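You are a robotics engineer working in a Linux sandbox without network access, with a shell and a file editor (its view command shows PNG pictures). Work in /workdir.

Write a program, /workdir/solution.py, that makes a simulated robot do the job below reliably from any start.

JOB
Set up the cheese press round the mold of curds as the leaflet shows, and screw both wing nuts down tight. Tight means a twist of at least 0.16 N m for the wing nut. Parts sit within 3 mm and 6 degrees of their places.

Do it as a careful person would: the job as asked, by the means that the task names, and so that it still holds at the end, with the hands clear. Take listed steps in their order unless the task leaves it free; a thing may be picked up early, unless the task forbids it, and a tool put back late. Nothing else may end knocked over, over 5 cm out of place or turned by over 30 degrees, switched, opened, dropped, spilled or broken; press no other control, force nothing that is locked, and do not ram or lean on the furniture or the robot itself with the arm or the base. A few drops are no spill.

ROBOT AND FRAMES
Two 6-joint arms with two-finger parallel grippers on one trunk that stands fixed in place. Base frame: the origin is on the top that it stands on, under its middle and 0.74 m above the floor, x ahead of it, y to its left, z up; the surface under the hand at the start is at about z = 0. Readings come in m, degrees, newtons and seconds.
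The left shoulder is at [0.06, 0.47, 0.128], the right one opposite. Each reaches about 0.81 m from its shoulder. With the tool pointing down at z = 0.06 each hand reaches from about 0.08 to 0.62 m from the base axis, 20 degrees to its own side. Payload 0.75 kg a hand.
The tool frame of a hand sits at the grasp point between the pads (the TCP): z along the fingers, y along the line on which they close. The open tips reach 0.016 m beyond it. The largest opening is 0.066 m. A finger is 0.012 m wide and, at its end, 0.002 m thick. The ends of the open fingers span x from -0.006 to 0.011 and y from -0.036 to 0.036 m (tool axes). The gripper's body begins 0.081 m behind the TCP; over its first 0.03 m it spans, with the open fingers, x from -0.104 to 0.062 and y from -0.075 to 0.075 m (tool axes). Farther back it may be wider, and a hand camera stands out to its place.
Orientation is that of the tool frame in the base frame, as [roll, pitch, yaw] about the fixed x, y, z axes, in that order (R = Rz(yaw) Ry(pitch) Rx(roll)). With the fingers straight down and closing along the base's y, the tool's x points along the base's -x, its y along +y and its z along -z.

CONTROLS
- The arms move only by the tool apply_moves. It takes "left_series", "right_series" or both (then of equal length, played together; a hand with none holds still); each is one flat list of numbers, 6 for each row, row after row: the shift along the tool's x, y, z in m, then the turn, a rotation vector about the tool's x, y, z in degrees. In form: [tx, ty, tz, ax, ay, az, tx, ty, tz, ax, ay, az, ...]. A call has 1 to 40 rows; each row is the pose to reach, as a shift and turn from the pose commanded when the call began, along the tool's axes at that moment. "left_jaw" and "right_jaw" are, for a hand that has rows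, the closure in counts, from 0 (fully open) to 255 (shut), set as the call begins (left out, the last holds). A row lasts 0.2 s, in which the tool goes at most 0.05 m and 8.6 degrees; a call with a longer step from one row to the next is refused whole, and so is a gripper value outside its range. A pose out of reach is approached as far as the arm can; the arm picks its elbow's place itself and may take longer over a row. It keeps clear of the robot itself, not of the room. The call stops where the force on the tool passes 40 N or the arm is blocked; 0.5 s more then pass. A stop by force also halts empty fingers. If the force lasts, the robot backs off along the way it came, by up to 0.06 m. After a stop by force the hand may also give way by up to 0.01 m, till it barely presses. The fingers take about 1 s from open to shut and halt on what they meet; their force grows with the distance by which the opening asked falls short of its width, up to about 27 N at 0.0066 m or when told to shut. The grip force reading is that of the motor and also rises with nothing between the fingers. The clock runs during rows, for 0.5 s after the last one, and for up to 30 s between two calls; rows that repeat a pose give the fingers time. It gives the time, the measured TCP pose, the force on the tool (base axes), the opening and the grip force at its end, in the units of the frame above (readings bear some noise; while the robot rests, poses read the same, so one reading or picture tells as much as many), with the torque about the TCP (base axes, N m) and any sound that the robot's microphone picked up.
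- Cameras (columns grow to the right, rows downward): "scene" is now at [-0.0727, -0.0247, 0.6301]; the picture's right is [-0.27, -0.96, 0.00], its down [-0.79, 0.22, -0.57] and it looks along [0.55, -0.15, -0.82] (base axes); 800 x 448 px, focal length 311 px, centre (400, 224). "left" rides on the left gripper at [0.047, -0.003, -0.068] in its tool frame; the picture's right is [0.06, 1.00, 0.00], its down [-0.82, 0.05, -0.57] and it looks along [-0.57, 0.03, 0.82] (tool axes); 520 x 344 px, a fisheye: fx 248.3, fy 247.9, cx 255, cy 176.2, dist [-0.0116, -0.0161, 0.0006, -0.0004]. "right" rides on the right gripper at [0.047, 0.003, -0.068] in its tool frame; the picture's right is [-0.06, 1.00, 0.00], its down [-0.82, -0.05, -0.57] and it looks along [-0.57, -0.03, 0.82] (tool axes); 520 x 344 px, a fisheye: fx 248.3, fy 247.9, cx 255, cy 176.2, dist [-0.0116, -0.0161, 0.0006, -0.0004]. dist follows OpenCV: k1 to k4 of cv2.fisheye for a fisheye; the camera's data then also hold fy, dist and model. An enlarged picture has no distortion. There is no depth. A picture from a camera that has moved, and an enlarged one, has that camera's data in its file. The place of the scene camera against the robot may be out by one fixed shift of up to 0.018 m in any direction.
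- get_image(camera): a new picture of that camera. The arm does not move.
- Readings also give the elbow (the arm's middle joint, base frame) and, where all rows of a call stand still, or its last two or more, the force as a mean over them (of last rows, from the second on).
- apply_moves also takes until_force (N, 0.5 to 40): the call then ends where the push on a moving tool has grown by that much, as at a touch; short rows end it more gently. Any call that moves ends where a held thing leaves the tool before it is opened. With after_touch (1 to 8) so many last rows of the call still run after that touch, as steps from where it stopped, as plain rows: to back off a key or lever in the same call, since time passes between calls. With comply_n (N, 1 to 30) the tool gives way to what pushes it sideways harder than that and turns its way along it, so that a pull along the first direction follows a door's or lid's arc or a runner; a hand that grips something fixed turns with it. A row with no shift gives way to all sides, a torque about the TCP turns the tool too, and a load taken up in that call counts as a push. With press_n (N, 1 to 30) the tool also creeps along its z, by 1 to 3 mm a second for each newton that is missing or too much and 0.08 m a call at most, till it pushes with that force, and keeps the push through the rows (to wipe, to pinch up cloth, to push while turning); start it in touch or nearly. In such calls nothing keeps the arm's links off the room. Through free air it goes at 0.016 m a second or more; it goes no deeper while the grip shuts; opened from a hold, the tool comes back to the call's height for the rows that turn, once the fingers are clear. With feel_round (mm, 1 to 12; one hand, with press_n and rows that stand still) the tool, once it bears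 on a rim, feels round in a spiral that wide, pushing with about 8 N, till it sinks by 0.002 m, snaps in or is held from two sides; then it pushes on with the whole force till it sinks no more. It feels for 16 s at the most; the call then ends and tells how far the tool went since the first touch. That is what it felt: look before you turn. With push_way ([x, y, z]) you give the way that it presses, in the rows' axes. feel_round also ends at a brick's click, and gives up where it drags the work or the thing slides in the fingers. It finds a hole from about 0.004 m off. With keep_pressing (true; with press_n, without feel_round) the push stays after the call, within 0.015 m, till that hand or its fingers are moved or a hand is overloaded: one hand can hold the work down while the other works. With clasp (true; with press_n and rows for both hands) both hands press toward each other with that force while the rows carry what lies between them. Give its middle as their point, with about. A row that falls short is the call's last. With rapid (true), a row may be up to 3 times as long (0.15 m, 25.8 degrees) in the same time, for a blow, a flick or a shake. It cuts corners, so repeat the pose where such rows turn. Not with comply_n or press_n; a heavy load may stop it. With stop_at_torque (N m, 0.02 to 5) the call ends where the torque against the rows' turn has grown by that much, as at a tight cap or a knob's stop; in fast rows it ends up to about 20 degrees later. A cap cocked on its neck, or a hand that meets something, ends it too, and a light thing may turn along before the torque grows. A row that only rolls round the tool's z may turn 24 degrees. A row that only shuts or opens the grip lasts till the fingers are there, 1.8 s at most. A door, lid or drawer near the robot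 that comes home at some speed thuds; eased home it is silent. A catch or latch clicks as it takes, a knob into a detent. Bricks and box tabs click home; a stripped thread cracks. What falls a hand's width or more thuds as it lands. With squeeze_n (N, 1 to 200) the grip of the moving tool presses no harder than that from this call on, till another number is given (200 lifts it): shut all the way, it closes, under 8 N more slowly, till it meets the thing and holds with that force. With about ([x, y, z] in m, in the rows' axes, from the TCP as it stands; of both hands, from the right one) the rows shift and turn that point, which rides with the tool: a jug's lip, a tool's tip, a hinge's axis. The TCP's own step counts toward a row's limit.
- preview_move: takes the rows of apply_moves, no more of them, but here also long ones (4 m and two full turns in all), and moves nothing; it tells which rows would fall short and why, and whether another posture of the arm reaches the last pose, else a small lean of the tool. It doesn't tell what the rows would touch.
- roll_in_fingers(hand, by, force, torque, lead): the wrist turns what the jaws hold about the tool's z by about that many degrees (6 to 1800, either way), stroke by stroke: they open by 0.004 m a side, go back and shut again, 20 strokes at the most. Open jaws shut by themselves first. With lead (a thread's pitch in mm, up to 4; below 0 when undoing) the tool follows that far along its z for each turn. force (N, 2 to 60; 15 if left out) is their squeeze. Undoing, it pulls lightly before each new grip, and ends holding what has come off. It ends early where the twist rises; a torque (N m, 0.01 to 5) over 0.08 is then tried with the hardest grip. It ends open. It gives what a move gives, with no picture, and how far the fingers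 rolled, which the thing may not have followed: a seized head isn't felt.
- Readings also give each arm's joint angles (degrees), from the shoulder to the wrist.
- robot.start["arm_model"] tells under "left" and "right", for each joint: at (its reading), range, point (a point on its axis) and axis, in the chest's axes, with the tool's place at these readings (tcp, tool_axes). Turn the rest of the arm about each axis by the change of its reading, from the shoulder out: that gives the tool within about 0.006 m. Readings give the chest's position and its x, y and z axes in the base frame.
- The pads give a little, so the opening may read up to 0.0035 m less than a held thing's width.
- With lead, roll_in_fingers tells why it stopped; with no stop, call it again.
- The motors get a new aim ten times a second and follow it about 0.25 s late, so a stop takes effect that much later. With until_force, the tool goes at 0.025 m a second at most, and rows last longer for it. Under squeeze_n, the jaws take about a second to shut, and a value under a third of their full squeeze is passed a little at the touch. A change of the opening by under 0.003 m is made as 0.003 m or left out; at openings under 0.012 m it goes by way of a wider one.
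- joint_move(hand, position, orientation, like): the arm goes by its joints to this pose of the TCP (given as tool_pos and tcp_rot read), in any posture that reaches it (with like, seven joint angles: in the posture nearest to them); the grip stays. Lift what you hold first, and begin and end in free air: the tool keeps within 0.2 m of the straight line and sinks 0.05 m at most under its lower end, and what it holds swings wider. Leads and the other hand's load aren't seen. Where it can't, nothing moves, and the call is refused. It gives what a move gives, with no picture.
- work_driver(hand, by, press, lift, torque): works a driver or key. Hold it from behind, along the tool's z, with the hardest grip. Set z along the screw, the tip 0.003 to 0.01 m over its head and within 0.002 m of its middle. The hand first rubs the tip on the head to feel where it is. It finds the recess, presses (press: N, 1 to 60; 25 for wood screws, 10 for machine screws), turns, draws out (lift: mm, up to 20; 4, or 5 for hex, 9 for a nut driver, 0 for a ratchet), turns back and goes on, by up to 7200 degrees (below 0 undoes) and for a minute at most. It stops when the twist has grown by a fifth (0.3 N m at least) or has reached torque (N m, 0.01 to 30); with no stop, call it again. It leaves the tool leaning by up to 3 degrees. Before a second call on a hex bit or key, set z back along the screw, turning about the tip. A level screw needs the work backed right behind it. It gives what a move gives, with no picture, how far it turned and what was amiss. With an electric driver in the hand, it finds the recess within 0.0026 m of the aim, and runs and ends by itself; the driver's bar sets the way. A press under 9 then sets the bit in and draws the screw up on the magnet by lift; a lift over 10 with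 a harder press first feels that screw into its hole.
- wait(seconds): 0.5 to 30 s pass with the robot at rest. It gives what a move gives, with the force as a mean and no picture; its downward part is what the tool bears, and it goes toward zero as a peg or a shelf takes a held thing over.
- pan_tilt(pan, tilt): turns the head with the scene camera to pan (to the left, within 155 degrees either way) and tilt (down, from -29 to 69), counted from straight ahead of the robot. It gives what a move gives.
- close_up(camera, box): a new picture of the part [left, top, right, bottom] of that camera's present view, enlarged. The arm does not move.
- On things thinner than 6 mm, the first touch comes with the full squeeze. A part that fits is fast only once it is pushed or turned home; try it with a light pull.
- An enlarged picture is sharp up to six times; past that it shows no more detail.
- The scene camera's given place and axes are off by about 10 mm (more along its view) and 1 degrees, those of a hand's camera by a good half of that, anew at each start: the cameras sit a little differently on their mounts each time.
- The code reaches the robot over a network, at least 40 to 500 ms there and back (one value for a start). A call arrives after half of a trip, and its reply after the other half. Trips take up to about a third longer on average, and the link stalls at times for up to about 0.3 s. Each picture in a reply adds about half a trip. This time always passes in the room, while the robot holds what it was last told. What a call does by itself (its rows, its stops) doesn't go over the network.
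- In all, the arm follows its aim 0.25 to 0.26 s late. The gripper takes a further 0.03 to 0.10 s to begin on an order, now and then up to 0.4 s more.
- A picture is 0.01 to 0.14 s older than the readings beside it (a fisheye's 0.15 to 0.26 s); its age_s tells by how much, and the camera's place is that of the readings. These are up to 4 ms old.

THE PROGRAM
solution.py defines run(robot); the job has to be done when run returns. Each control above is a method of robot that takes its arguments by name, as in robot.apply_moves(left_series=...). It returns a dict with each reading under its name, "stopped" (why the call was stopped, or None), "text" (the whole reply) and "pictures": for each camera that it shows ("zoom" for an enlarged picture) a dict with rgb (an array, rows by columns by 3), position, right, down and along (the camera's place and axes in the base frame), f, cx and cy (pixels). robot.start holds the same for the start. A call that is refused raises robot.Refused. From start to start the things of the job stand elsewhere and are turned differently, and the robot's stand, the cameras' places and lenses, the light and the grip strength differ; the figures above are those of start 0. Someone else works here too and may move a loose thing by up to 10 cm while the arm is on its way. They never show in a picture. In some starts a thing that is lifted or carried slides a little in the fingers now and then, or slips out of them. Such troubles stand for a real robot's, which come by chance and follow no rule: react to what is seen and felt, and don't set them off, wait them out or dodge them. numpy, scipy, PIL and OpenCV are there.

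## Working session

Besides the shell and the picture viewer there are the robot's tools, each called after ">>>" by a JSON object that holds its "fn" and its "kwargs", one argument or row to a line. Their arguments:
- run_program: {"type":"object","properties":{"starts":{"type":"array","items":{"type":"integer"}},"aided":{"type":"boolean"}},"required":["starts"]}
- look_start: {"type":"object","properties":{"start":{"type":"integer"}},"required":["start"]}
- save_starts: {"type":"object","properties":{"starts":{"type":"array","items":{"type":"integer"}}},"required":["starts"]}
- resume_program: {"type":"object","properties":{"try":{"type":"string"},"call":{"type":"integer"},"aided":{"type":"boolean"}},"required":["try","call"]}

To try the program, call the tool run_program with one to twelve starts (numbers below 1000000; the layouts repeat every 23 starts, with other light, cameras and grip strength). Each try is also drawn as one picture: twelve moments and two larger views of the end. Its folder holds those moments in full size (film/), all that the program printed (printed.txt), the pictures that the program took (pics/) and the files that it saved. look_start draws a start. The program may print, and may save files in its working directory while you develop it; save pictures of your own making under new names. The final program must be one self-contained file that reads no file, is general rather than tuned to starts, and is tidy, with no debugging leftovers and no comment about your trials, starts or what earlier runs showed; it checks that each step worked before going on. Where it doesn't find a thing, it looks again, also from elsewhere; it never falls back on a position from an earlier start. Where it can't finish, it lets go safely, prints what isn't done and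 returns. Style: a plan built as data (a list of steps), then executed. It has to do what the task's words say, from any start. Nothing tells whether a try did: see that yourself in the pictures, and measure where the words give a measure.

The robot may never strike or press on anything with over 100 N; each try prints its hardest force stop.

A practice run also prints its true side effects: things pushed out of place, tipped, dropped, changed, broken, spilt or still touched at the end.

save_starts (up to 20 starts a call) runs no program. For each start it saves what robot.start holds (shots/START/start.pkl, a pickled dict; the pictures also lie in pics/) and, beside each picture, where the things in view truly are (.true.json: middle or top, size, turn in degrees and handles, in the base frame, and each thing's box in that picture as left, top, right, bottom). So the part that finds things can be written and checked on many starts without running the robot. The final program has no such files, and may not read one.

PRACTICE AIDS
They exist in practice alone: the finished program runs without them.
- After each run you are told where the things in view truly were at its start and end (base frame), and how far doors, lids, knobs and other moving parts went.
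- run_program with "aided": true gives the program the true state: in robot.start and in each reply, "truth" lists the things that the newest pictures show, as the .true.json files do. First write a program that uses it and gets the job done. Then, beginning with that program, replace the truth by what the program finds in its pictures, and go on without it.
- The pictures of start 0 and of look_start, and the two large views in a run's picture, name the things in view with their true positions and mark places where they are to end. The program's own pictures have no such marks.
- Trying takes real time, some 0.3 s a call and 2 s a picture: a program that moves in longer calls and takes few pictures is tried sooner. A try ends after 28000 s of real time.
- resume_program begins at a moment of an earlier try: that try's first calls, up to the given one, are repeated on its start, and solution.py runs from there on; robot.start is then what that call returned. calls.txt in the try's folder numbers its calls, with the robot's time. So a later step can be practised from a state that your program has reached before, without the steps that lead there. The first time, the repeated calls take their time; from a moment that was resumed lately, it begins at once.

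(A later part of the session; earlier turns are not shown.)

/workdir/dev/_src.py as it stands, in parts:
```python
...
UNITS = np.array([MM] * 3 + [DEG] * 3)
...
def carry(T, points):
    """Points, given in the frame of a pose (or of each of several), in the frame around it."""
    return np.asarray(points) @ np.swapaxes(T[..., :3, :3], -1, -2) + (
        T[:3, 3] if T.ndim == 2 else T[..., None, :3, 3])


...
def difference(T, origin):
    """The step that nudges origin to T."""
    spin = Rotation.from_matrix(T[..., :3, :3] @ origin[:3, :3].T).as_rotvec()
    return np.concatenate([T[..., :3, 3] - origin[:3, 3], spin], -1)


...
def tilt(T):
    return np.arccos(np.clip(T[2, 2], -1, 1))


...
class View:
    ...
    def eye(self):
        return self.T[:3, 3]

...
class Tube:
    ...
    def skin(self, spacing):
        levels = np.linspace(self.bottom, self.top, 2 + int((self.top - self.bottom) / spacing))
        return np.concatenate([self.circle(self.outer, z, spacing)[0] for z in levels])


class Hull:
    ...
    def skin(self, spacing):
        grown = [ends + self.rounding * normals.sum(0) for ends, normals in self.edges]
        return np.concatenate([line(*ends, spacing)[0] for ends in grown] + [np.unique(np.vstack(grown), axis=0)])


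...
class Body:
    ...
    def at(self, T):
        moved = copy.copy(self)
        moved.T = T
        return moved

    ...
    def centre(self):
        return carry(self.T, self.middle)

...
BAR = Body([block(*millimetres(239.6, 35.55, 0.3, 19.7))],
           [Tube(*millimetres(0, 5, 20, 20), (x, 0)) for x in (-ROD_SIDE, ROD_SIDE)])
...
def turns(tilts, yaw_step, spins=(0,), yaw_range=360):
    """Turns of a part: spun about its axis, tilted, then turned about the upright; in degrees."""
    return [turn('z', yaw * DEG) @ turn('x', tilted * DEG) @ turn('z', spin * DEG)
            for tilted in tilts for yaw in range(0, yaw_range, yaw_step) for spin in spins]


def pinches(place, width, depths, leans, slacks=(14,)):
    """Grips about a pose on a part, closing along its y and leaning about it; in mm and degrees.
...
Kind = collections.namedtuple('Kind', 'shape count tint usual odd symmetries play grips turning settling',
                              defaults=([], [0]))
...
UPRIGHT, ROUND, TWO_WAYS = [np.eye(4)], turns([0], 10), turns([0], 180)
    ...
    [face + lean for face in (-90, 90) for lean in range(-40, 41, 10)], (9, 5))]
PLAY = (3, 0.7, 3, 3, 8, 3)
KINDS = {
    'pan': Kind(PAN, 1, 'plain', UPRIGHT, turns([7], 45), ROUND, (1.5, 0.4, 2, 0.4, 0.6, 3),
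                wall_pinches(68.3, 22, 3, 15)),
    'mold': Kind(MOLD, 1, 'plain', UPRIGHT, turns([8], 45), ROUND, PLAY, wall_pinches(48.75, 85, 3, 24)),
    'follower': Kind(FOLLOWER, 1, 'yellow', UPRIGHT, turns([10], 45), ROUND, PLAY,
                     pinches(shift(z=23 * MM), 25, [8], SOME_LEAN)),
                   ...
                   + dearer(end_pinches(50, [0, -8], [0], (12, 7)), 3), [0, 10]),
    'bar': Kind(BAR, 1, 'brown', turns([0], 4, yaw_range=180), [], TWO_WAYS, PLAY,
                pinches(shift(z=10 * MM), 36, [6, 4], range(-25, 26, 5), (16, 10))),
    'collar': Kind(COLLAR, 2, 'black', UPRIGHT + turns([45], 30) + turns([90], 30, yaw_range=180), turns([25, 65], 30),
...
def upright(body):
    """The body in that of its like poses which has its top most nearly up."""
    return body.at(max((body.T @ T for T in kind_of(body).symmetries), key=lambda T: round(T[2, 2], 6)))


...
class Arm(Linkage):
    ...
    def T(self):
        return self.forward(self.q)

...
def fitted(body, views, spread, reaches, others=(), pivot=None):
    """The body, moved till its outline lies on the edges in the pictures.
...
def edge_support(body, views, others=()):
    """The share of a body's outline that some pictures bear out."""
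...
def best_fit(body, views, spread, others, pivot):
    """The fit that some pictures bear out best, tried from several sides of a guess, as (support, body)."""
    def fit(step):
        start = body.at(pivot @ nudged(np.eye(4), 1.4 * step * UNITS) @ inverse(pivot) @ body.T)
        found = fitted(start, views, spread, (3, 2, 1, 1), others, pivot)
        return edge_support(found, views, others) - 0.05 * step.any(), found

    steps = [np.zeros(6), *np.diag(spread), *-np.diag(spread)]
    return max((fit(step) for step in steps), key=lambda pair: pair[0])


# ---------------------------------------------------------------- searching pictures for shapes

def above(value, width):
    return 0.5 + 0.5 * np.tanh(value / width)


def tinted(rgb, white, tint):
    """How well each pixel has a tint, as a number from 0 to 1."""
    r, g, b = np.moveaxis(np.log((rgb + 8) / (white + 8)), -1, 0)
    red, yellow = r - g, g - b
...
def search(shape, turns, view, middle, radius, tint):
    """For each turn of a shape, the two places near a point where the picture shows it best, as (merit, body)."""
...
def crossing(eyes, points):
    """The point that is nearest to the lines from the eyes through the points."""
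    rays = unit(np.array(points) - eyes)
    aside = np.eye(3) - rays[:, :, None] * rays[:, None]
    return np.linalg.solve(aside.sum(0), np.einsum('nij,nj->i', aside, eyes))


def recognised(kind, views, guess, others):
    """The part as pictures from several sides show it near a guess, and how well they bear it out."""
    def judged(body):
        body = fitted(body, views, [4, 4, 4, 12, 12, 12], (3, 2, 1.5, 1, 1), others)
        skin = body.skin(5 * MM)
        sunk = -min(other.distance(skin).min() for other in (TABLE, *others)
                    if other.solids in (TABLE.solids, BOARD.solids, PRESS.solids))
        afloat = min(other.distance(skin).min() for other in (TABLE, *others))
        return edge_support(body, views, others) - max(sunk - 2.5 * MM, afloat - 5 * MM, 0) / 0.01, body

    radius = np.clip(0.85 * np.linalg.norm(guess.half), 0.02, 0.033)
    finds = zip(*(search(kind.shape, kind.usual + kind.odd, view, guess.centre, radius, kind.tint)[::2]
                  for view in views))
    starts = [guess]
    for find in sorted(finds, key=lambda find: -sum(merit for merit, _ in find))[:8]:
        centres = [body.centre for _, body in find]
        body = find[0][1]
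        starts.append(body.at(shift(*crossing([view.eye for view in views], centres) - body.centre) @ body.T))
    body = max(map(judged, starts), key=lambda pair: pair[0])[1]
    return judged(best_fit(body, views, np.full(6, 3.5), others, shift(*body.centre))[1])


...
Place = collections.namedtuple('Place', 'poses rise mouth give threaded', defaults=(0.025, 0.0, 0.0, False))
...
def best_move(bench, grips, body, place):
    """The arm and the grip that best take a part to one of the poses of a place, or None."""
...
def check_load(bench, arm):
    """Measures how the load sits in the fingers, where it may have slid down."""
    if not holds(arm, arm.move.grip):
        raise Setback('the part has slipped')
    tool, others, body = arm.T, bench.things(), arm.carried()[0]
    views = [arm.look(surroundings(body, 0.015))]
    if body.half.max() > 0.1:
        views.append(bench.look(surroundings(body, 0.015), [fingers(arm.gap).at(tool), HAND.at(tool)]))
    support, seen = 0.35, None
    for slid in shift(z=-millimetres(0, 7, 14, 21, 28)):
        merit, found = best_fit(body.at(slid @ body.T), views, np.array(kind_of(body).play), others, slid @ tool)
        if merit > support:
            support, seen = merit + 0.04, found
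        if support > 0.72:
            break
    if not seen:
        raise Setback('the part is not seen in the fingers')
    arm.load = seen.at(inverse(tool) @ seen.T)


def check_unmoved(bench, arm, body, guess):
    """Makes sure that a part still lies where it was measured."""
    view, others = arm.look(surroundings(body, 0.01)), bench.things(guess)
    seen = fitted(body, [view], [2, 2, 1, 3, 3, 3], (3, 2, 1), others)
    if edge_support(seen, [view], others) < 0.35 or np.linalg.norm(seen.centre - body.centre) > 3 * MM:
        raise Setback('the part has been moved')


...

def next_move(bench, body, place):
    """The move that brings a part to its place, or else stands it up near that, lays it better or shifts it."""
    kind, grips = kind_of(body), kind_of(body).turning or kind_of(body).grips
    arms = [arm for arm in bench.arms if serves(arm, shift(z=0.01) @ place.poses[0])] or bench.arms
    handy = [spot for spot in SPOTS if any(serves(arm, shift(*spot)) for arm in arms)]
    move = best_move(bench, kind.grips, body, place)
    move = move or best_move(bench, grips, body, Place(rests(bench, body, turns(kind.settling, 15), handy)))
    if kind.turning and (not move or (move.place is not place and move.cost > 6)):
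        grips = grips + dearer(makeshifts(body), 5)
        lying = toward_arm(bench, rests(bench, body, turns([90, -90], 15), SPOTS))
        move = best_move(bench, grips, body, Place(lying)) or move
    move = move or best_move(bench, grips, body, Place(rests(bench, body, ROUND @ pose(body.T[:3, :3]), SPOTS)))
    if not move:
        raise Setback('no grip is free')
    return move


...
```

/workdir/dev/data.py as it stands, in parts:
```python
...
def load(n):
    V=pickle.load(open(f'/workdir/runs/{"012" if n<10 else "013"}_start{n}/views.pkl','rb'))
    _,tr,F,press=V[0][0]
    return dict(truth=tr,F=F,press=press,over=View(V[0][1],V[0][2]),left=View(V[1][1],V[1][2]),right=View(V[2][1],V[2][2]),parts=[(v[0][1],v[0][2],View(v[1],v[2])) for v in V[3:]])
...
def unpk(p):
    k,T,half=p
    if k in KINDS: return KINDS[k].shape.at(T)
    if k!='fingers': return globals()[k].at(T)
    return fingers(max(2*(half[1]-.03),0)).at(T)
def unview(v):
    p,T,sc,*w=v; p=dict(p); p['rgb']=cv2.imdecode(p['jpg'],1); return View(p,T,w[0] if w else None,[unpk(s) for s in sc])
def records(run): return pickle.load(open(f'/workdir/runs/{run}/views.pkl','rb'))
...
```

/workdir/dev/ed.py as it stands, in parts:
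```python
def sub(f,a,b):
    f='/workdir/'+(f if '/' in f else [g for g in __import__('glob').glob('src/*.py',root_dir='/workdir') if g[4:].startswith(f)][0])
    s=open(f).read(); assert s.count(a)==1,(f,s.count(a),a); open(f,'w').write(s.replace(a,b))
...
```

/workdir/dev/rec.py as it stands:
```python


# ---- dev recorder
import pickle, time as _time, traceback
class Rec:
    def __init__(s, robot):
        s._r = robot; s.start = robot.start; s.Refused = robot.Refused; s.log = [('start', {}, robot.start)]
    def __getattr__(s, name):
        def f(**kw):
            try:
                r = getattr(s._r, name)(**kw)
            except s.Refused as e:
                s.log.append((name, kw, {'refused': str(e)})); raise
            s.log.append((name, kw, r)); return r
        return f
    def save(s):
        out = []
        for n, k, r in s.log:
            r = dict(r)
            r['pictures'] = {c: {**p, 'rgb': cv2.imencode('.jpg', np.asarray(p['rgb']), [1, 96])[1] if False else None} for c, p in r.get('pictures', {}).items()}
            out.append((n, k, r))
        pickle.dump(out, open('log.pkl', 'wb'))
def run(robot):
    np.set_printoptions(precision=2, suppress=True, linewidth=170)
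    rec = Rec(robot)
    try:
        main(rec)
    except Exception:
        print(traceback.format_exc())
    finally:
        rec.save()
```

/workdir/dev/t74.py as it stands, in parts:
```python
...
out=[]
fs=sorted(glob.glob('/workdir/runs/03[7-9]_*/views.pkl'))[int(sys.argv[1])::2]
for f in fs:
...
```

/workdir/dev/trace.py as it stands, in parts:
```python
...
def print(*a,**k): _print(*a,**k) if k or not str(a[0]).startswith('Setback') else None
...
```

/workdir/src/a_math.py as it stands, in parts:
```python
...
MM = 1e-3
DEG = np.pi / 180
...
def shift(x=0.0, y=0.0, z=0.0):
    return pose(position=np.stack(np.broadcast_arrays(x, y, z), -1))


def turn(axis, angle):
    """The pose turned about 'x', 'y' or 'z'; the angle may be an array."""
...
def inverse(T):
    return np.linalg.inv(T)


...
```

```bash
cd /workdir/dev && cat ed.py; sed -n 120,200p trace.py; cat build.py; cat aid.py | head -60; ls /tmp/*.py | head -40
```

```text
def sub(f,a,b):
    f='/workdir/'+(f if '/' in f else [g for g in __import__('glob').glob('src/*.py',root_dir='/workdir') if g[4:].startswith(f)][0])
    s=open(f).read(); assert s.count(a)==1,(f,s.count(a),a); open(f,'w').write(s.replace(a,b))
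def between(f,a,b,new):
    f='/workdir/'+(f if '/' in f else [g for g in __import__('glob').glob('src/*.py',root_dir='/workdir') if g[4:].startswith(f)][0])
    s=open(f).read(); i=s.index(a); j=s.index(b,i+1) if b else len(s); open(f,'w').write(s[:i]+new+s[j:])
        a=Arm.__new__(Arm); a.__dict__.update(d); a.robot,a.readings,a.given,a.friction,a.load=robot,r,Linkage(*g),Friction(),l and _unpk(l)
        a.move=None; a.friction.__dict__.update(f); a.lens['rgb']=np.zeros(a.lens['rgb']); b.arms.append(a)
    return b
@_wrap(G,'persist')
def _(old,bench,name,action):
    checkpoint(bench,name); return old(bench,name,action)
@_wrap(Rec,'save')
def _(old,s):
    old(s); pickle.dump(_T['views'],open('views.pkl','wb')); pickle.dump(_T.get('states'),open('states.pkl','wb')); print('cpu',round(_time.process_time()))
import sys,glob
def source(): return ''.join(open(f).read() for f in sorted(glob.glob('/workdir/src/*.py')))
if __name__=='__main__':
    s=source()
    if len(sys.argv)>1:
        s=s.replace('def run(robot)','def main(robot)')+open('/workdir/dev/rec.py').read()
        for f in sys.argv[1:]:
            if ':' in f:
                import pickle,base64
                run,name=f.split(':'); st=pickle.load(open(f'/workdir/runs/{run}/states.pkl','rb'))[name]; print('resume at call',pickle.loads(st)['calls'])
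                s+=f'\nSTATE={base64.b64encode(st)!r}\nFROM={name!r}\n'
            elif f!='rec': s+='\n'+open(f).read()
    open('/workdir/solution.py','w').write(s); compile(s,'solution.py','exec'); print(len(s.splitlines()),'lines')
U6=np.array([MM]*3+[DEG]*3)
def truth_of(b,r=None):
    r=r or b.robot.get_image(camera='scene')
    return r['truth']
def frame_of(b):
    cy=round(b.press[1,3]/0.05)*0.05
    return b.press@shift(-0.305,-cy)
def keep(views,name='views.pkl'):
    pickle.dump([(tag,dict(rgb=v.raw,f=v.f,cx=v.centre[0]+.5,cy=v.centre[1]+.5),v.T,hand) for tag,v,hand in views],open(name,'wb'))
_vi=View.__init__
def _init(s,p,T,*a): _vi(s,p,T,*a); s.raw=np.asarray(p['rgb'],np.uint8)
View.__init__=_init
/tmp/d.py
/tmp/e.py
/tmp/e1.py
/tmp/p1.py
/tmp/p2.py
/tmp/p3.py
/tmp/p4.py
/tmp/p5.py
/tmp/r1.py
/tmp/sn.py
/tmp/solution_final1.py
/tmp/st.py
/tmp/st2.py
/tmp/st3.py
/tmp/t.py
/tmp/t33b.py
/tmp/tw.py
/tmp/un.py
```

```bash
cd /workdir/dev && cat > /tmp/e.py <<'E'
from ed import *
sub('f_fit','''    return max((fit(step) for step in steps), key=lambda pair: pair[0])
''','''    return max((fit(step) for step in steps), key=lambda pair: pair[0])


def lengthwise(body, views, others):
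    """The bar, slid to where pictures bear it out clearly better, if they do: its long edges fit anywhere."""
    if body.solids is not BAR.solids:
        return body
    slid = (body.at(T) for T in body.T @ shift(x=np.arange(-0.1, 0.1, 2 * MM)))
    found = max(slid, key=lambda other: edge_support(other, views, others))
    found = fitted(found, views, [2, 1, 1, 1, 1, 1], (2, 1, 1), others)
    return found if edge_support(found, views, others) > edge_support(body, views, others) + 0.08 else body
''')
sub('f_search','''    body = max(map(judged, starts), key=lambda pair: pair[0])[1]
''','''    body = lengthwise(max(map(judged, starts), key=lambda pair: pair[0])[1], views, others)
''')
sub('i_h','''    arm.load = seen.at(inverse(tool) @ seen.T)
''','''    arm.load = seen.at(inverse(tool) @ lengthwise(seen, views, others).T)
''')
sub('i_h','''    seen = fitted(body, [view], [2, 2, 1, 3, 3, 3], (3, 2, 1), others)
''','''    seen = lengthwise(fitted(body, [view], [2, 2, 1, 3, 3, 3], (3, 2, 1), others), [view], others)
''')
sub('c_zk','''    'bar': Kind(BAR, 1, 'brown', turns([0], 4, yaw_range=180), [], TWO_WAYS, PLAY,
''','''    'bar': Kind(BAR, 1, 'brown', turns([0], 4, yaw_range=180), turns([14], 6, [90]) + turns([90], 4, yaw_range=180),
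                TWO_WAYS, PLAY,
''')
sub('c_zk','''PLAY = (3,''','''BAR_EDGES = [grip for side in (-1, 1) for grip in pinches(
    shift(0, side * 0.01, 0.01) @ turn('x', -side * np.pi / 2), 20, [4, 0], range(-20, 21, 10), (14, 8))]
PLAY = (3,''')
sub('k_plan','''def next_move(''','''def tipped(body):
    """The poses of a part that is tipped half over, to either side, where it lies."""
    poses = body.T @ shift(*body.middle) @ turn('x', np.array([-45, 45]) * DEG) @ shift(*-body.middle)
    return shift(z=np.array([body.skin(0.01)[:, 2].min() - body.at(T).skin(0.01)[:, 2].min() for T in poses])) @ poses


def next_move(''')
sub('k_plan','''    move = best_move(bench, kind.grips, body, place)
''','''    move = best_move(bench, kind.grips, body, place)
    if not move and kind.shape is BAR:
        move = best_move(bench, BAR_EDGES, body, Place(tipped(body)))
''')
E
PYTHONPATH=. python3 /tmp/e.py; cat lib.py | head -20; cat ../src/a_math.py | sed -n 1,87p
```

```text
import sys,pickle,json,glob,time
sys.path.insert(0,'/workdir/dev')
import build
exec(compile(build.source(),'/workdir/dev/_src.py','exec'))
open('/workdir/dev/_src.py','w').write(build.source())
from PIL import Image
from mont import mont
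np.set_printoptions(precision=2,suppress=True,linewidth=170)
U6=np.array([MM]*3+[DEG]*3)
class Fake:
    """kinematic stand-in"""
    class Refused(Exception): pass
    def __init__(s,n):
        s.start=pickle.load(open(f'/workdir/shots/{n}/start.pkl','rb')); s.r=dict(s.start); s.calls=0
    def preview_move(s,**k): s.previews=getattr(s,'previews',0)+1; return dict(text='')
    def apply_moves(s,**k):
        s.calls+=1
        for h in('left','right'):
            if h+'_series' in k:
                r=np.array(k[h+'_series'][-6:]); R=Rotation.from_euler('xyz',s.r[h+'_tcp_rot'],degrees=True)
"""Sets up the cheese press as its leaflet shows and screws both wing nuts tight.

The joint readings are some degrees off, so the arms and the cameras are first calibrated on the
press itself. Each part is then found in the pictures, stood upright if it lies, measured in the
fingers, lowered onto its place and checked there. Lengths are in metres, angles in radians, and a
pose is a 4 x 4 matrix in the base frame.
"""
import collections
import contextlib
import copy
import itertools

import cv2
import numpy as np
from scipy.optimize import least_squares
from scipy.sparse.csgraph import dijkstra
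from scipy.spatial import ConvexHull
from scipy.spatial.transform import Rotation

MM = 1e-3
DEG = np.pi / 180
UNITS = np.array([MM] * 3 + [DEG] * 3)
UP = np.array([0.0, 0.0, 1.0])


class Setback(Exception):
    """An attempt did not work; the step may be tried again."""


# ---------------------------------------------------------------- poses

def unit(v):
    v = np.asarray(v, float)
    return v / (np.linalg.norm(v, axis=-1, keepdims=True) + 1e-12)


def pose(rotation=np.eye(3), position=(0, 0, 0)):
    rotation, position = np.asarray(rotation, float), np.asarray(position, float)
    T = np.zeros(np.broadcast_shapes(rotation.shape[:-2], position.shape[:-1]) + (4, 4))
    T[..., :3, :3], T[..., :3, 3], T[..., 3, 3] = rotation, position, 1
    return T


def shift(x=0.0, y=0.0, z=0.0):
    return pose(position=np.stack(np.broadcast_arrays(x, y, z), -1))


def turn(axis, angle):
    """The pose turned about 'x', 'y' or 'z'; the angle may be an array."""
    i, j = {'x': (1, 2), 'y': (2, 0), 'z': (0, 1)}[axis]
    T = np.tile(np.eye(4), np.shape(angle) + (1, 1))
    T[..., i, i] = T[..., j, j] = np.cos(angle)
    T[..., j, i], T[..., i, j] = np.sin(angle), -np.sin(angle)
    return T


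def inverse(T):
    return np.linalg.inv(T)


def carry(T, points):
    """Points, given in the frame of a pose (or of each of several), in the frame around it."""
    return np.asarray(points) @ np.swapaxes(T[..., :3, :3], -1, -2) + (
        T[:3, 3] if T.ndim == 2 else T[..., None, :3, 3])


def nudged(T, step):
    """The pose shifted by step[:3] and turned about its own origin by step[3:]."""
    return pose(cv2.Rodrigues(np.array(step[3:], float))[0] @ T[:3, :3], T[:3, 3] + step[:3])


def difference(T, origin):
    """The step that nudges origin to T."""
    spin = Rotation.from_matrix(T[..., :3, :3] @ origin[:3, :3].T).as_rotvec()
    return np.concatenate([T[..., :3, 3] - origin[:3, 3], spin], -1)


def heading(T):
    return np.arctan2(T[1, 0], T[0, 0])


def tilt(T):
    return np.arccos(np.clip(T[2, 2], -1, 1))


def wrapped(angle, period=2 * np.pi):
    return (angle + period / 2) % period - period / 2
```

```bash
cd /workdir/dev && cat > t76.py <<'E'
from data import *
import glob,collections,time,sys
out=[]; rng=np.random.default_rng(int(sys.argv[1]))
def err(a,T): return min(np.linalg.norm(a.at(a.T@S).leads-a.at(T).leads,axis=1).max() for S in TWO_WAYS)/MM
for f in sorted(glob.glob('/workdir/runs/03[7-9]_*/views.pkl'))[int(sys.argv[1])::2]:
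    for r in pickle.load(open(f,'rb')):
        if r['body'][0]!='bar': continue
        body=unpk(r['body']); views=[unview(v) for v in r['views']]; others=[unpk(o) for o in r['others']]
        ref=r['result'] if 'result' in r else body.T
        s0=edge_support(fitted(body.at(ref),views,[2,2,1,3,3,3],(3,2,1),others),views,others)
        tag=r['tag']+('_on' if r['tag']=='seen' and body.centre[2]>.1 else '')
        for d in (0,rng.choice([-1,1])*rng.choice([6,10,20,35,60])):
            g=body.at(body.T@shift(d*MM)); t=time.process_time()
            if r['tag']=='seen':
                if d and tag=='seen_on': continue
                s,b=recognised(KINDS['bar'],views,g,others); b=upright(b)
            elif r['tag']=='held':
                s,b=best_fit(g,views,np.array(PLAY),others,r['tool']); b=lengthwise(b,views,others)
            else:
                b=lengthwise(fitted(g,views,[2,2,1,3,3,3],(3,2,1),others),views,others); s=edge_support(b,views,others)
            out.append((tag,f.split('/')[3],r['call'],d,s0,s,err(b,ref),np.linalg.norm(b.centre-g.centre)/MM,time.process_time()-t))
pickle.dump(out,open(f'/tmp/t76_{sys.argv[1]}.pkl','wb'))
E
(python3 t76.py 0 & python3 t76.py 1; wait); cat > t77.py <<'E'
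import pickle,numpy as np
O=pickle.load(open('/tmp/t76_0.pkl','rb'))+pickle.load(open('/tmp/t76_1.pkl','rb'))
for tag in sorted({o[0] for o in O}):
  for sh in (0,1):
    R=[o for o in O if o[0]==tag and bool(o[3])==sh]
    if not R: continue
    print(tag,'shifted' if sh else 'plain',len(R),'err pcts',np.percentile([o[6] for o in R],[50,90]).round(1),'time',np.mean([o[8] for o in R]).round(1))
    for o in R:
        if o[6]>2.5: print('     ',o[1:4],np.round(o[4:8],2))
E
python3 t77.py
```

```text
Still running in the background as job /tmp/bash_jobs.1000/f0f2b3c42454 (pid 14879).
```

```bash
J=/tmp/bash_jobs.1000/f0f2b3c42454; ls $J; cat $J/rc 2>/dev/null; cat $J/stdout; tail -5 $J/stderr; pgrep -af t76
```

```text
pid
rc
stderr
stdout
waiter
0
held plain 72 err pcts [0.1 0.2] time 3.3
held shifted 72 err pcts [0.1 0.3] time 3.3
      ('037_start59', 293, np.int64(-10)) [0.81 0.73 4.89 7.83]
      ('039_start120', 246, np.int64(-10)) [0.92 0.69 5.36 5.19]
seen plain 39 err pcts [0.1 0.5] time 6.0
      ('037_start62', 314, 0) [ 0.68  0.88 10.58 18.75]
      ('037_start62', 341, 0) [ 0.38  0.78 95.52 91.07]
      ('039_start108', 318, 0) [0.85 0.59 8.92 3.38]
seen shifted 39 err pcts [0.1 2. ] time 6.0
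      ('037_start62', 289, np.int64(35)) [ 0.81  0.33 54.5  30.14]
      ('037_start62', 314, np.int64(20)) [ 0.68  0.88 10.58 14.12]
      ('037_start62', 341, np.int64(-20)) [ 0.38  0.78 95.5  71.11]
seen_on plain 38 err pcts [0.1 0.3] time 7.4
      ('037_start62', 318, 0) [ 0.38  0.32 24.15 34.95]
unmoved plain 74 err pcts [1.3 2.1] time 0.6
      ('037_start58', 278, 0) [0.9  0.9  2.77 1.49]
      ('039_start108', 321, 0) [0.92 0.92 2.75 2.2 ]
      ('038_start77', 223, 0) [0.93 0.93 2.99 2.64]
      ('039_start109', 251, 0) [0.94 0.94 3.54 1.22]
      ('039_start109', 254, 0) [0.95 0.95 3.87 1.67]
unmoved shifted 74 err pcts [2.4 4.8] time 0.7
      ('037_start47', 265, np.int64(-6)) [0.94 0.93 2.69 3.5 ]
      ('037_start53', 222, np.int64(35)) [ 0.91  0.91  2.81 37.56]
      ('037_start56', 227, np.int64(6)) [0.89 0.86 2.73 4.42]
      ('037_start58', 278, np.int64(-20)) [ 0.9   0.9   3.14 18.17]
      ('037_start58', 280, np.int64(-6)) [0.92 0.89 2.63 4.84]
      ('037_start62', 354, np.int64(10)) [0.9  0.89 7.38 2.74]
      ('038_start76', 300, np.int64(-10)) [ 0.95  0.98  9.41 19.35]
      ('038_start80', 249, np.int64(35)) [ 0.92  0.92  3.52 32.08]
      ('038_start83', 243, np.int64(6)) [0.93 0.91 2.58 4.2 ]
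      ('038_start87', 222, np.int64(6)) [0.99 0.99 6.07 0.85]
      ('038_start92', 315, np.int64(-20)) [ 0.93  0.93  3.09 17.62]
      ('038_start92', 317, np.int64(-20)) [ 0.93  0.93  3.21 17.19]
      ('039_start108', 321, np.int64(6)) [0.92 0.9  4.62 2.23]
      ('039_start108', 325, np.int64(-60)) [ 0.91  0.92  4.84 64.35]
      ('039_start115', 218, np.int64(-20)) [ 0.93  0.94  3.11 17.24]
      ('039_start118', 230, np.int64(-35)) [ 0.89  0.9   2.56 32.48]
      ('037_start50', 250, np.int64(60)) [ 0.93  0.93  3.04 57.45]
      ('037_start50', 253, np.int64(-6)) [0.93 0.91 2.9  3.18]
      ('037_start64', 228, np.int64(-6)) [0.91 0.87 3.73 2.82]
      ('037_start64', 230, np.int64(-35)) [ 0.96  0.95  3.29 31.99]
      ('038_start77', 223, np.int64(10)) [0.93 0.93 4.17 6.38]
      ('038_start77', 225, np.int64(-60)) [ 0.93  0.92  4.1  63.8 ]
      ('038_start84', 243, np.int64(-60)) [ 0.93  0.92  3.68 63.59]
      ('038_start88', 301, np.int64(6)) [0.95 0.95 2.65 7.84]
      ('038_start88', 305, np.int64(35)) [ 0.99  0.99 29.46  5.67]
      ('039_start102', 324, np.int64(20)) [ 0.9   0.9   3.4  23.02]
      ('039_start106', 225, np.int64(-60)) [ 0.94  0.93  2.76 62.21]
      ('039_start109', 251, np.int64(-6)) [0.94 0.94 3.55 3.7 ]
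      ('039_start109', 254, np.int64(60)) [ 0.95  0.99 17.96 42.16]
      ('039_start111', 295, np.int64(6)) [0.91 0.91 2.67 3.61]
      ('039_start111', 299, np.int64(10)) [0.91 0.88 6.95 3.28]
      ('039_start117', 220, np.int64(10)) [0.94 0.95 9.97 0.39]
```

```bash
cd /workdir/dev && cat > t78.py <<'E'
from data import *
for run,call in(('039_start108',318),('037_start62',289),('037_start62',314)):
    r=[r for r in records(run) if r['call']==call and r['tag']=='seen'][0]
    guess=unpk(r['body']); views=[unview(v) for v in r['views']]; others=[unpk(o) for o in r['others']]
    kind=KINDS['bar']; ref=r['result']
    print(run,'guess off',difference(inverse(ref)@guess.T,np.eye(4))/UNITS,'tilt',tilt(ref)/DEG)
    finds=list(zip(*(search(kind.shape,kind.usual+kind.odd,v,guess.centre,.033,kind.tint)[::2] for v in views)))
    order=sorted(range(len(finds)),key=lambda i:-sum(m for m,_ in finds[i]))
    for i in order[:12]:
        f=finds[i]; b=f[0][1]; b=b.at(shift(*crossing([v.eye for v in views],[x.centre for _,x in f])-b.centre)@b.T)
        o=fitted(b,views,[4,4,4,12,12,12],(3,2,1.5,1,1),others)
        print('  ',i,round(sum(m for m,_ in f),2),round(tilt(b.T)/DEG),carry(inverse(ref),b.centre)/MM,round(edge_support(o,views,others),2))
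    o=fitted(guess,views,[4,4,4,12,12,12],(3,2,1.5,1,1),others); print('   guess',edge_support(o,views,others))
E
python3 t78.py
```

```text
039_start108 guess off [ 5.15  0.01 -0.83 -0.53  2.91 -2.46] tilt 4.5859503296230315
   22 2.06 0 [ 7.7  -4.61 31.28] 0.32
   75 1.71 14 [11.36 -1.82 19.07] 0.31
   104 1.69 14 [ 7.82 -3.24 30.7 ] 0.33
   127 1.65 90 [ 5.68 -9.26 35.66] 0.45
   21 1.63 0 [ 7.82 -3.24 30.7 ] 0.23
   126 1.61 90 [ 6.86 -5.54 29.76] 0.33
   23 1.55 0 [ 7.57 -5.97 31.91] 0.24
   76 1.42 14 [11.36 -1.82 19.07] 0.3
   45 1.39 14 [ 7.57 -5.97 31.91] 0.19
   128 1.39 90 [ 7.44 -7.34 32.59] 0.22
   125 1.38 90 [12.49 -7.05 19.99] 0.2
   74 1.32 14 [ 7.98  1.04 16.83] 0.22
   guess 0.2568944588184352
037_start62 guess off [ 5.92 -0.36 -0.09 -0.72  3.13 -2.96] tilt 4.414953601811057
   22 1.79 0 [ 3.87 -1.51 15.11] 0.81
   104 1.61 14 [16.85 -5.37 40.13] 0.31
   21 1.59 0 [15.56 -5.92 42.33] 0.21
   75 1.45 14 [17.97 -7.61 39.62] 0.23
   126 1.44 90 [11.   -2.86 21.98] 0.31
   127 1.44 90 [21.55  0.31 27.01] 0.3
   23 1.43 0 [15.47 -7.28 43.1 ] 0.2
   76 1.34 14 [24.39  6.32 23.57] 0.23
   74 1.34 14 [17.77 -3.05 39.45] 0.22
   45 1.32 14 [14.88 -5.94 37.  ] 0.21
   103 1.29 14 [18.68  2.15 34.25] 0.21
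   125 1.23 90 [ 6.41 -0.68  5.22] 0.25
   guess 0.3849234304749683
037_start62 guess off [-14.47  -1.85  -4.71   8.77   3.18  -3.38] tilt 9.380281165116065
   22 1.7 0 [-1.4   2.32  8.63] 0.65
   23 1.63 0 [ 5.73  6.09 12.03] 0.59
   104 1.57 14 [-19.46   1.04  21.93] 0.36
   45 1.48 14 [-4.07  1.34 10.3 ] 0.5
   21 1.42 0 [-20.68   1.59  20.73] 0.37
   127 1.35 90 [ 8.22  7.38 12.64] 0.4
   126 1.35 90 [ 5.43 -0.27 17.25] 0.35
   128 1.33 90 [6.18 9.97 7.28] 0.35
   103 1.3 14 [-15.62   4.22  15.06] 0.36
   24 1.23 0 [ 7.    3.21 12.39] 0.28
   74 1.22 14 [-1.45 -0.14 24.16] 0.38
   77 1.21 14 [-18.12 -17.07  41.68] 0.24
   guess 0.31508688949241526
```

```bash
cd /workdir/dev && cat > t79.py <<'E'
from data import *
import sys
kind=KINDS['bar']; rng=np.random.default_rng(int(sys.argv[1]))
A=turns([14],6,[90])+turns([90],4,yaw_range=180); Bt=turns([5],4,[90])
recs=[]
for f in sorted(glob.glob('/workdir/runs/03[3-9]_*/views.pkl')):
    for r in pickle.load(open(f,'rb')):
        if r['body'][0]=='bar' and r['tag']=='seen' and r['result'][2,3]<.1 and (tilt(upright(BAR.at(r['result'])).T)>2.5*DEG or rng.random()<.12):
            r['run']=f.split('/')[3]; recs.append(r)
print(len(recs))
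def trial(r,guess):
    views=[unview(v) for v in r['views']]; others=[unpk(o) for o in r['others']]
    T=kind.usual+A+Bt; n=len(kind.usual+A)
    finds=list(zip(*(search(kind.shape,T,v,guess.centre,.033,kind.tint)[::2] for v in views)))
    order=sorted(range(len(finds)),key=lambda i:-sum(m for m,_ in finds[i]))
    def cross(i):
        f=finds[i]; b=f[0][1]; return b.at(shift(*crossing([v.eye for v in views],[x.centre for _,x in f])-b.centre)@b.T)
    def S(b,reach=(3,2,1.5,1,1)): return edge_support(fitted(b,views,[4,4,4,12,12,12],reach,others),views,others)
    old=[i for i in order if i<len(kind.usual)][:8]; a=[i for i in order if i<n][:8]; b=order[:8]; W=(8,5,3,2,1.5,1,1)
    g=S(guess); gw=S(guess,W)
    return [max(g,*[S(cross(i)) for i in s]) for s in (old,a,b)]+[max(S(finds[i][k][1]) for i in s[:2] for k in (0,1)) for s in (a,b)]+[gw,max(S(cross(i),W) for i in a[:4]),max(S(finds[i][0][1],W) for i in a[:2])]
print('old  +odd  +5deg | raw odd, raw 5deg | guess wide, cross wide, raw wide')
for r in recs[int(sys.argv[1])::2]:
    g=unpk(r['body'])
    for k in range(2):
        gg=g if not k else g.at(g.T@shift(*rng.normal(0,[10,3,3])*MM))
        print(r['run'],r['call'],round(tilt(upright(BAR.at(r['result'])).T)/DEG),np.array(trial(r,gg)),flush=True)
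E
sed -i 's/rng=np.random.default_rng(int(sys.argv\[1\]))/rng=np.random.default_rng(0)/' t79.py; (timeout 550 python3 t79.py 0 > /tmp/o0 & timeout 550 python3 t79.py 1 > /tmp/o1; wait); cat /tmp/o0 /tmp/o1
```

```text
20
old  +odd  +5deg | raw odd, raw 5deg | guess wide, cross wide, raw wide
033_start11 266 4 [0.84 0.84 0.84 0.84 0.84 0.84 0.84 0.84]
033_start11 266 4 [0.72 0.72 0.84 0.84 0.84 0.62 0.84 0.84]
033_start14 229 1 [0.89 0.89 0.89 0.89 0.88 0.89 0.89 0.89]
033_start14 229 1 [0.89 0.89 0.89 0.89 0.89 0.89 0.89 0.89]
034_start12 247 0 [0.91 0.91 0.91 0.91 0.91 0.91 0.91 0.91]
034_start12 247 0 [0.91 0.91 0.91 0.91 0.91 0.72 0.91 0.91]
034_start3 219 0 [0.9 0.9 0.9 0.9 0.9 0.9 0.9 0.9]
034_start3 219 0 [0.9  0.9  0.9  0.9  0.9  0.67 0.9  0.9 ]
036_start62 363 5 [0.77 0.77 0.84 0.69 0.86 0.8  0.49 0.86]
036_start62 363 5 [0.53 0.53 0.84 0.74 0.83 0.77 0.84 0.85]
037_start59 284 1 [0.89 0.89 0.89 0.89 0.89 0.89 0.89 0.89]
037_start59 284 1 [0.89 0.89 0.89 0.89 0.89 0.88 0.89 0.89]
037_start62 314 9 [0.65 0.65 0.74 0.65 0.65 0.49 0.88 0.88]
037_start62 314 9 [0.66 0.66 0.74 0.63 0.63 0.59 0.88 0.74]
037_start62 349 5 [0.83 0.83 0.89 0.67 0.89 0.79 0.89 0.7 ]
037_start62 349 5 [0.89 0.89 0.89 0.69 0.89 0.72 0.89 0.89]
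038_start77 220 2 [0.89 0.89 0.89 0.89 0.89 0.89 0.89 0.89]
038_start77 220 2 [0.89 0.89 0.89 0.89 0.89 0.65 0.89 0.89]
039_start102 321 0 [0.84 0.84 0.84 0.84 0.84 0.84 0.84 0.84]
039_start102 321 0 [0.84 0.84 0.84 0.84 0.84 0.63 0.84 0.84]
20
old  +odd  +5deg | raw odd, raw 5deg | guess wide, cross wide, raw wide
033_start13 228 1 [0.88 0.88 0.88 0.87 0.88 0.88 0.88 0.88]
033_start13 228 1 [0.68 0.68 0.88 0.88 0.88 0.68 0.87 0.88]
033_start16 275 5 [0.51 0.51 0.66 0.47 0.49 0.39 0.68 0.57]
033_start16 275 5 [0.48 0.48 0.75 0.5  0.5  0.33 0.87 0.56]
034_start12 316 0 [0.95 0.95 0.95 0.95 0.95 0.95 0.95 0.95]
034_start12 316 0 [0.95 0.95 0.95 0.95 0.95 0.69 0.95 0.95]
035_start39 288 5 [0.57 0.57 0.82 0.56 0.82 0.82 0.82 0.82]
035_start39 288 5 [0.57 0.57 0.82 0.58 0.82 0.66 0.82 0.82]
037_start53 217 2 [0.88 0.88 0.88 0.88 0.89 0.88 0.88 0.89]
037_start53 217 2 [0.89 0.89 0.89 0.82 0.82 0.69 0.88 0.89]
037_start62 289 4 [0.81 0.81 0.81 0.81 0.81 0.81 0.81 0.81]
037_start62 289 4 [0.8  0.8  0.8  0.81 0.81 0.81 0.81 0.81]
037_start62 341 5 [0.38 0.38 0.44 0.38 0.38 0.39 0.44 0.43]
037_start62 341 5 [0.39 0.39 0.39 0.37 0.37 0.37 0.42 0.43]
038_start73 273 3 [0.85 0.85 0.85 0.85 0.85 0.85 0.85 0.85]
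038_start73 273 3 [0.85 0.85 0.85 0.85 0.85 0.62 0.85 0.85]
038_start83 238 0 [0.87 0.87 0.87 0.87 0.86 0.85 0.86 0.87]
038_start83 238 0 [0.86 0.86 0.86 0.87 0.87 0.7  0.86 0.86]
039_start108 318 5 [0.32 0.45 0.84 0.84 0.84 0.85 0.45 0.84]
039_start108 318 5 [0.39 0.45 0.84 0.84 0.85 0.3  0.45 0.84]
```

```bash
cd /workdir/dev && cat > /tmp/e.py <<'E'
from ed import *
sub('f_search','''    body = lengthwise(max(''','''    if kind.shape is BAR:
        starts += [fitted(start, views, spread, (8, 5), others) for start in starts[:5]]
    body = lengthwise(max(''')
sub('f_search','''        body = fitted(body, views, [4, 4, 4, 12, 12, 12], (3, 2, 1.5, 1, 1), others)
''','''        body = fitted(body, views, spread, (3, 2, 1.5, 1, 1), others)
''')
sub('f_search','''    radius = np.clip(0.85 * np.linalg.norm(guess.half), 0.02, 0.033)
''','''    spread, radius = [4, 4, 4, 12, 12, 12], np.clip(0.85 * np.linalg.norm(guess.half), 0.02, 0.033)
''')
sub('c_zk','''    'bar': Kind(BAR, 1, 'brown', turns([0], 4, yaw_range=180), turns([14], 6, [90]) + turns([90], 4, yaw_range=180),
                TWO_WAYS, PLAY,
''','''    'bar': Kind(BAR, 1, 'brown', turns([0], 4, yaw_range=180),
                turns([5, 14], 4, [90]) + turns([90], 4, yaw_range=180), TWO_WAYS, PLAY,
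''')
E
PYTHONPATH=. python3 /tmp/e.py; cat > t80.py <<'E'
from data import *
import sys
rng=np.random.default_rng(int(sys.argv[1]))
def err(a,T): return min(np.linalg.norm(a.at(a.T@S).leads-a.at(T).leads,axis=1).max() for S in TWO_WAYS)/MM
for f in sorted(glob.glob('/workdir/runs/03[3-9]_*/views.pkl'))[int(sys.argv[1])::2]:
    for r in pickle.load(open(f,'rb')):
        if r['body'][0]!='bar' or r['tag']!='seen': continue
        if tilt(upright(BAR.at(r['result'])).T)<2.5*DEG and rng.random()>.3: continue
        g=unpk(r['body']); views=[unview(v) for v in r['views']]; others=[unpk(o) for o in r['others']]
        s0=edge_support(BAR.at(r['result']),views,others); t=time.process_time()
        s,b=recognised(KINDS['bar'],views,g,others); b=upright(b)
        print(f.split('/')[3],r['call'],f'z {b.centre[2]/MM:.0f} tilt {tilt(b.T)/DEG:.1f} before {s0:.2f} now {s:.2f} diff {err(b,upright(BAR.at(r["result"])).T):.1f} t {time.process_time()-t:.0f}',flush=True)
E
(timeout 550 python3 t80.py 0 > /tmp/o0 & timeout 550 python3 t80.py 1 > /tmp/o1; wait); cat /tmp/o0 /tmp/o1 | awk '{n++; if ($12>0.7 || $10<0.8) print} END {print n, "records"}'; tail -1 /tmp/o0
```

```text
034_start14 229 z 21 tilt 3.9 before 0.86 now 0.87 diff 1.3 t 8
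034_start14 249 z 155 tilt 82.7 before 0.26 now 0.23 diff 61.6 t 9
037_start62 306 z 157 tilt 2.7 before 0.28 now 0.27 diff 0.6 t 9
037_start62 314 z 20 tilt 4.8 before 0.68 now 0.88 diff 10.6 t 7
037_start62 318 z 163 tilt 7.7 before 0.38 now 0.32 diff 32.5 t 9
037_start62 341 z 20 tilt 4.7 before 0.38 now 0.78 diff 95.5 t 8
033_start11 258 z 144 tilt 86.7 before 0.31 now 0.38 diff 53.6 t 10
036_start62 363 z 20 tilt 4.4 before 0.80 now 0.84 diff 5.5 t 7
63 records
039_start118 227 z 20 tilt 0.5 before 0.85 now 0.85 diff 0.1 t 8
```

```bash
cd /workdir && cp -r src /tmp/src_bak10 && python3 dev/build.py dev/aid.py dev/trace.py
```

```text
2107 lines
```

>>> {"fn": "run_program", "kwargs": {
  "starts": [483021,391014,460019]
}}

```text
start 483021: the program ran to its end; ended at 1630 s after 494 calls; force stops 0; side effects: none; picture: runs/042_start483021/film.png
truly, at the start (base frame, m): drip pan middle [0.19, 0.244, 0.021], turned 180.0 degrees; cheese mold middle [0.446, 0.308, 0.053], turned 133.0 degrees; follower disc middle [0.375, -0.324, 0.026], turned 12.0 degrees; pusher block middle [0.394, -0.488, 0.035], turned 144.0 degrees; cross bar middle [0.465, -0.36, 0.02], turned -90.0 degrees; thrust collar middle [0.191, -0.495, 0.01], turned 85.0 degrees; thrust collar middle [0.272, -0.21, 0.012], turned -116.0 degrees; wing nut middle [0.191, -0.219, 0.009], turned 167.0 degrees; wing nut middle [0.281, -0.459, 0.019], turned 83.0 degrees; blue cutting board middle [0.343, 0.253, 0.005], turned -92.0 degrees; blue peg board middle [0.365, -0.36, 0.009], turned -90.0 degrees; cheese press base middle [0.305, -0.05, 0.095], turned -90.0 degrees
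truly, at the end (base frame, m): drip pan middle [0.305, -0.05, 0.044], turned 170.0 degrees; cheese mold middle [0.305, -0.05, 0.079], turned 96.0 degrees; follower disc middle [0.304, -0.05, 0.105], turned 52.0 degrees; pusher block middle [0.304, -0.051, 0.124], turned -179.0 degrees; cross bar middle [0.305, -0.051, 0.159], turned -90.0 degrees; thrust collar middle [0.191, -0.495, 0.01], turned 85.0 degrees; thrust collar middle [0.304, -0.15, 0.176], turned -159.0 degrees; wing nut middle [0.191, -0.219, 0.009], turned 167.0 degrees; wing nut middle [0.281, -0.462, 0.019], turned 83.0 degrees; blue peg board middle [0.365, -0.36, 0.009], turned -90.0 degrees
Not done: left collar, right wing nut, left wing nut, running the left wing nut down, tightening the right wing nut, tightening the left wing nut
cpu 1122

start 391014: the program ran to its end; ended at 1472 s after 755 calls; force stops 0; side effects: none; picture: runs/042_start391014/film.png
truly, at the start (base frame, m): drip pan middle [0.235, 0.285, 0.021], turned -74.0 degrees; cheese mold middle [0.443, 0.248, 0.053], turned -33.0 degrees; follower disc middle [0.312, -0.251, 0.026], turned -58.0 degrees; pusher block middle [0.387, -0.421, 0.035], turned 4.0 degrees; cross bar middle [0.455, -0.355, 0.02], turned -90.0 degrees; thrust collar middle [0.293, -0.4, 0.017], turned 89.0 degrees; thrust collar middle [0.196, -0.354, 0.017], turned -155.0 degrees; wing nut middle [0.179, -0.262, 0.01], turned -103.0 degrees; wing nut middle [0.224, -0.508, 0.009], turned 28.0 degrees; blue cutting board middle [0.308, 0.249, 0.005], turned -96.0 degrees; blue peg board middle [0.355, -0.355, 0.009], turned -90.0 degrees; cheese press base middle [0.305, -0.05, 0.095], turned -90.0 degrees
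truly, at the end (base frame, m): drip pan middle [0.305, -0.05, 0.044], turned -143.0 degrees; cheese mold middle [0.305, -0.049, 0.079], turned -64.0 degrees; follower disc middle [0.305, -0.049, 0.105], turned -23.0 degrees; pusher block middle [0.305, -0.048, 0.124], turned 57.0 degrees; cross bar middle [0.305, -0.049, 0.159], turned -90.0 degrees; thrust collar middle [0.305, -0.149, 0.176], turned 124.0 degrees; thrust collar middle [0.304, 0.051, 0.176], turned 109.0 degrees; wing nut middle [0.305, 0.05, 0.195], turned 105.0 degrees; wing nut middle [0.305, -0.15, 0.195], turned 145.0 degrees; blue peg board middle [0.355, -0.355, 0.009], turned -90.0 degrees; blue cutting board middle [0.308, 0.249, 0.005], turned -96.0 degrees
The right wing nut bore a twist of 0.47 N m.
The left wing nut bore a twist of 0.44 N m.
The press is set up and tight.
cpu 284

start 460019: the program ran to its end; ended at 3379 s after 1707 calls; force stops 0; side effects: none; picture: runs/042_start460019/film.png
truly, at the start (base frame, m): drip pan middle [0.196, 0.29, 0.021], turned 19.0 degrees; cheese mold middle [0.456, 0.393, 0.053], turned 167.0 degrees; follower disc middle [0.328, -0.192, 0.026], turned -88.0 degrees; pusher block middle [0.271, -0.426, 0.021], turned 173.0 degrees; cross bar middle [0.445, -0.253, 0.02], turned -88.0 degrees; thrust collar middle [0.194, -0.284, 0.017], turned 31.0 degrees; thrust collar middle [0.185, -0.368, 0.017], turned 73.0 degrees; wing nut middle [0.238, -0.409, 0.012], turned 114.0 degrees; wing nut middle [0.232, -0.204, 0.019], turned -91.0 degrees; cheese press base middle [0.305, 0.05, 0.095], turned -90.0 degrees; blue peg board middle [0.345, -0.256, 0.009], turned -88.0 degrees; cheese press leaflet middle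 [0.63, 0.079, 0.133], turned -91.0 degrees; blue cutting board middle [0.343, 0.333, 0.005], turned -90.0 degrees
truly, at the end (base frame, m): drip pan middle [0.305, 0.05, 0.044], turned -6.0 degrees; cheese mold middle [0.304, 0.05, 0.079], turned 117.0 degrees; follower disc middle [0.305, 0.05, 0.105], turned -45.0 degrees; pusher block middle [0.305, 0.05, 0.124], turned -168.0 degrees; cross bar middle [0.306, 0.05, 0.159], turned -90.0 degrees; thrust collar middle [0.117, -0.324, 0.01], turned -140.0 degrees; thrust collar middle [0.314, -0.029, 0.179], turned -155.0 degrees; wing nut middle [0.239, -0.408, 0.009], turned 108.0 degrees; wing nut middle [0.232, -0.204, 0.019], turned -91.0 degrees; blue cutting board middle [0.343, 0.333, 0.005], turned -90.0 degrees; blue peg board middle [0.345, -0.256, 0.009], turned -88.0 degrees
Not done: right collar, left collar, right wing nut, left wing nut, running the left wing nut down, tightening the right wing nut, tightening the left wing nut
cpu 979
```

```bash
cd /workdir && awk '/STEP cross bar/,0' runs/042_start483021/trace.txt | cut -c1-190 | head -60
```

```text
[239] STEP cross bar t 560.5
[243]  seen bar 0.89 [ 456.66 -396.3    20.28] tilt 1.0 roll -0 
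[243]  move right cost 0.92 width 36 open 52 gripcost 0.20 lean 1 0 to [299.26 -85.18 149.19] 0 0.3 s 
[246] SETBACK the part has been moved ['persist', 'mount', 'take', 'check_unmoved']
[246]    
[251] found 2 views 12 s {'bar': [[401, -361, 20]], 'collar': [[180, -528, 12], [265, -245, 12]], 'nut': [[183, -254, 9], [271, -503, 19]]}
[255]  seen bar 0.89 [ 401.41 -360.38   20.3 ] tilt 0.6 roll -0 
[255]  move right cost 0.91 width 36 open 52 gripcost 0.20 lean 1 0 to [299.26 -85.18 149.19] 0 0.3 s 
[267]   held bar 0.93 [-0.  -2.  -0.4 -0.1 -0.   0.2] gap 35.2 
[273]   held bar 0.94 [-0.2 -0.   0.2 -0.7 -0.  -0.1] gap 35.2 
[293]   lowered [299.5 -85.3 194.5] -> [299.5 -85.3 149.1] left 1.9 [1.5, 3.3, 12.2] 
[300]  seen bar 0.85 [299.88 -85.86 158.56] tilt 0.4 roll -0 
[300] STEP right collar t 712.1
[305]  seen collar 0.53 [ 181.66 -528.23   10.42] tilt 24.7 roll -7 
[309] found 2 views 6 s {'collar': [[263, -245, 12], [390, 651, 12]], 'nut': [[183, -253, 9], [271, -503, 19]]}
[314]  seen collar 0.87 [ 265.07 -245.34   12.67] tilt 38.5 roll 17 
[314]  no move 3.8
[314]  move right cost 2.77 width 22 open 36 gripcost 0.40 lean 26 22 to [ 146.97 -131.75    4.76] 30 7.5 s 
[325]   held collar 0.89 [-0.1 -0.2  0.7  1.6 -1.6  1.1] gap 20.8 
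[328]   held collar 0.80 [ 0.5 -0.4  0.1 -0.5 -1.5 -3.3] gap 20.8 
[331]   lowered [ 147.  -131.8    9.3] -> [ 147.1 -132.9    4.6] left -0.2 [-0.2, -4.0, 2.3] 
[338]  seen collar 0.84 [ 150.89 -132.38    8.66] tilt 3.7 roll 3 
[338]  move right cost 1.36 width 22 open 36 gripcost 0.40 lean 4 0 to [ 298.11 -185.17  168.56] 0 3.7 s 
[347]   held collar 0.82 [-0.9 -0.9  1.7 -0.8  0.3  0. ] gap 20.5 
[351]   held collar 0.81 [ 0.2  0.8 -0.1  2.4 -0.4 -0.3] gap 20.5 
[363]   lowered [ 298.4 -185.   194.1] -> [ 298.1 -185.5  168.8] left 0.2 [4.8, 3.7, 4.5] 
[370]  seen collar 0.86 [ 297.99 -185.07  176.31] tilt 0.4 roll 0 
[370] STEP left collar t 888.2
[375]  seen collar 0.53 [391.06 651.98  14.9 ] tilt 47.9 roll 2 
[379] found 2 views 7 s {'collar': [[406, 91, 21]], 'nut': [[182, -253, 9], [271, -503, 19]]}
[383]  seen collar 0.15 [420.02  86.59  18.95] tilt 9.3 roll -4 
[388]  seen collar 0.91 [288.54  23.39 150.97] tilt 93.0 roll 0 
[388]  no move 0.4
[388]  no move 4.5
[388]  no move 39.6
[388]  no move 34.9
[388] SETBACK no grip is free ['main', 'persist', 'mount', 'next_move']
[393] found 2 views 2 s {'collar': [[289, 23, 151]], 'nut': [[183, -253, 9], [271, -503, 19]]}
[398]  seen collar 0.67 [293.28  23.64 153.09] tilt 88.2 roll 0 
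[398]  no move 0.3
[398]  no move 4.6
[398]  no move 41.1
[398]  no move 37.0
[398] SETBACK no grip is free ['main', 'persist', 'mount', 'next_move']
[403] found 2 views 2 s {'collar': [[293, 24, 153]], 'nut': [[183, -253, 9], [271, -503, 19]]}
[408]  seen collar 0.76 [298.91  23.67 153.38] tilt 90.1 roll 0 
[408]  no move 0.0
[408]  no move 4.4
[408]  no move 40.3
[408]  no move 36.0
[408] SETBACK no grip is free ['main', 'persist', 'mount', 'next_move']
[413] found 2 views 2 s {'collar': [[299, 24, 153]], 'nut': [[183, -253, 9], [271, -503, 19]]}
[417]  seen collar 0.62 [293.19  26.32 157.14] tilt 101.3 roll -1 
[417]  no move 0.5
[417]  no move 4.4
[417]  no move 37.8
[417]  no move 34.7
[417] SETBACK no grip is free ['main', 'persist', 'mount', 'next_move']
[422] found 2 views 2 s {'collar': [[293, 26, 157]], 'nut': [[184, -253, 9], [271, -503, 19]]}
[426]  seen collar 0.69 [293.22  19.92 146.3 ] tilt 51.1 roll 0 
```

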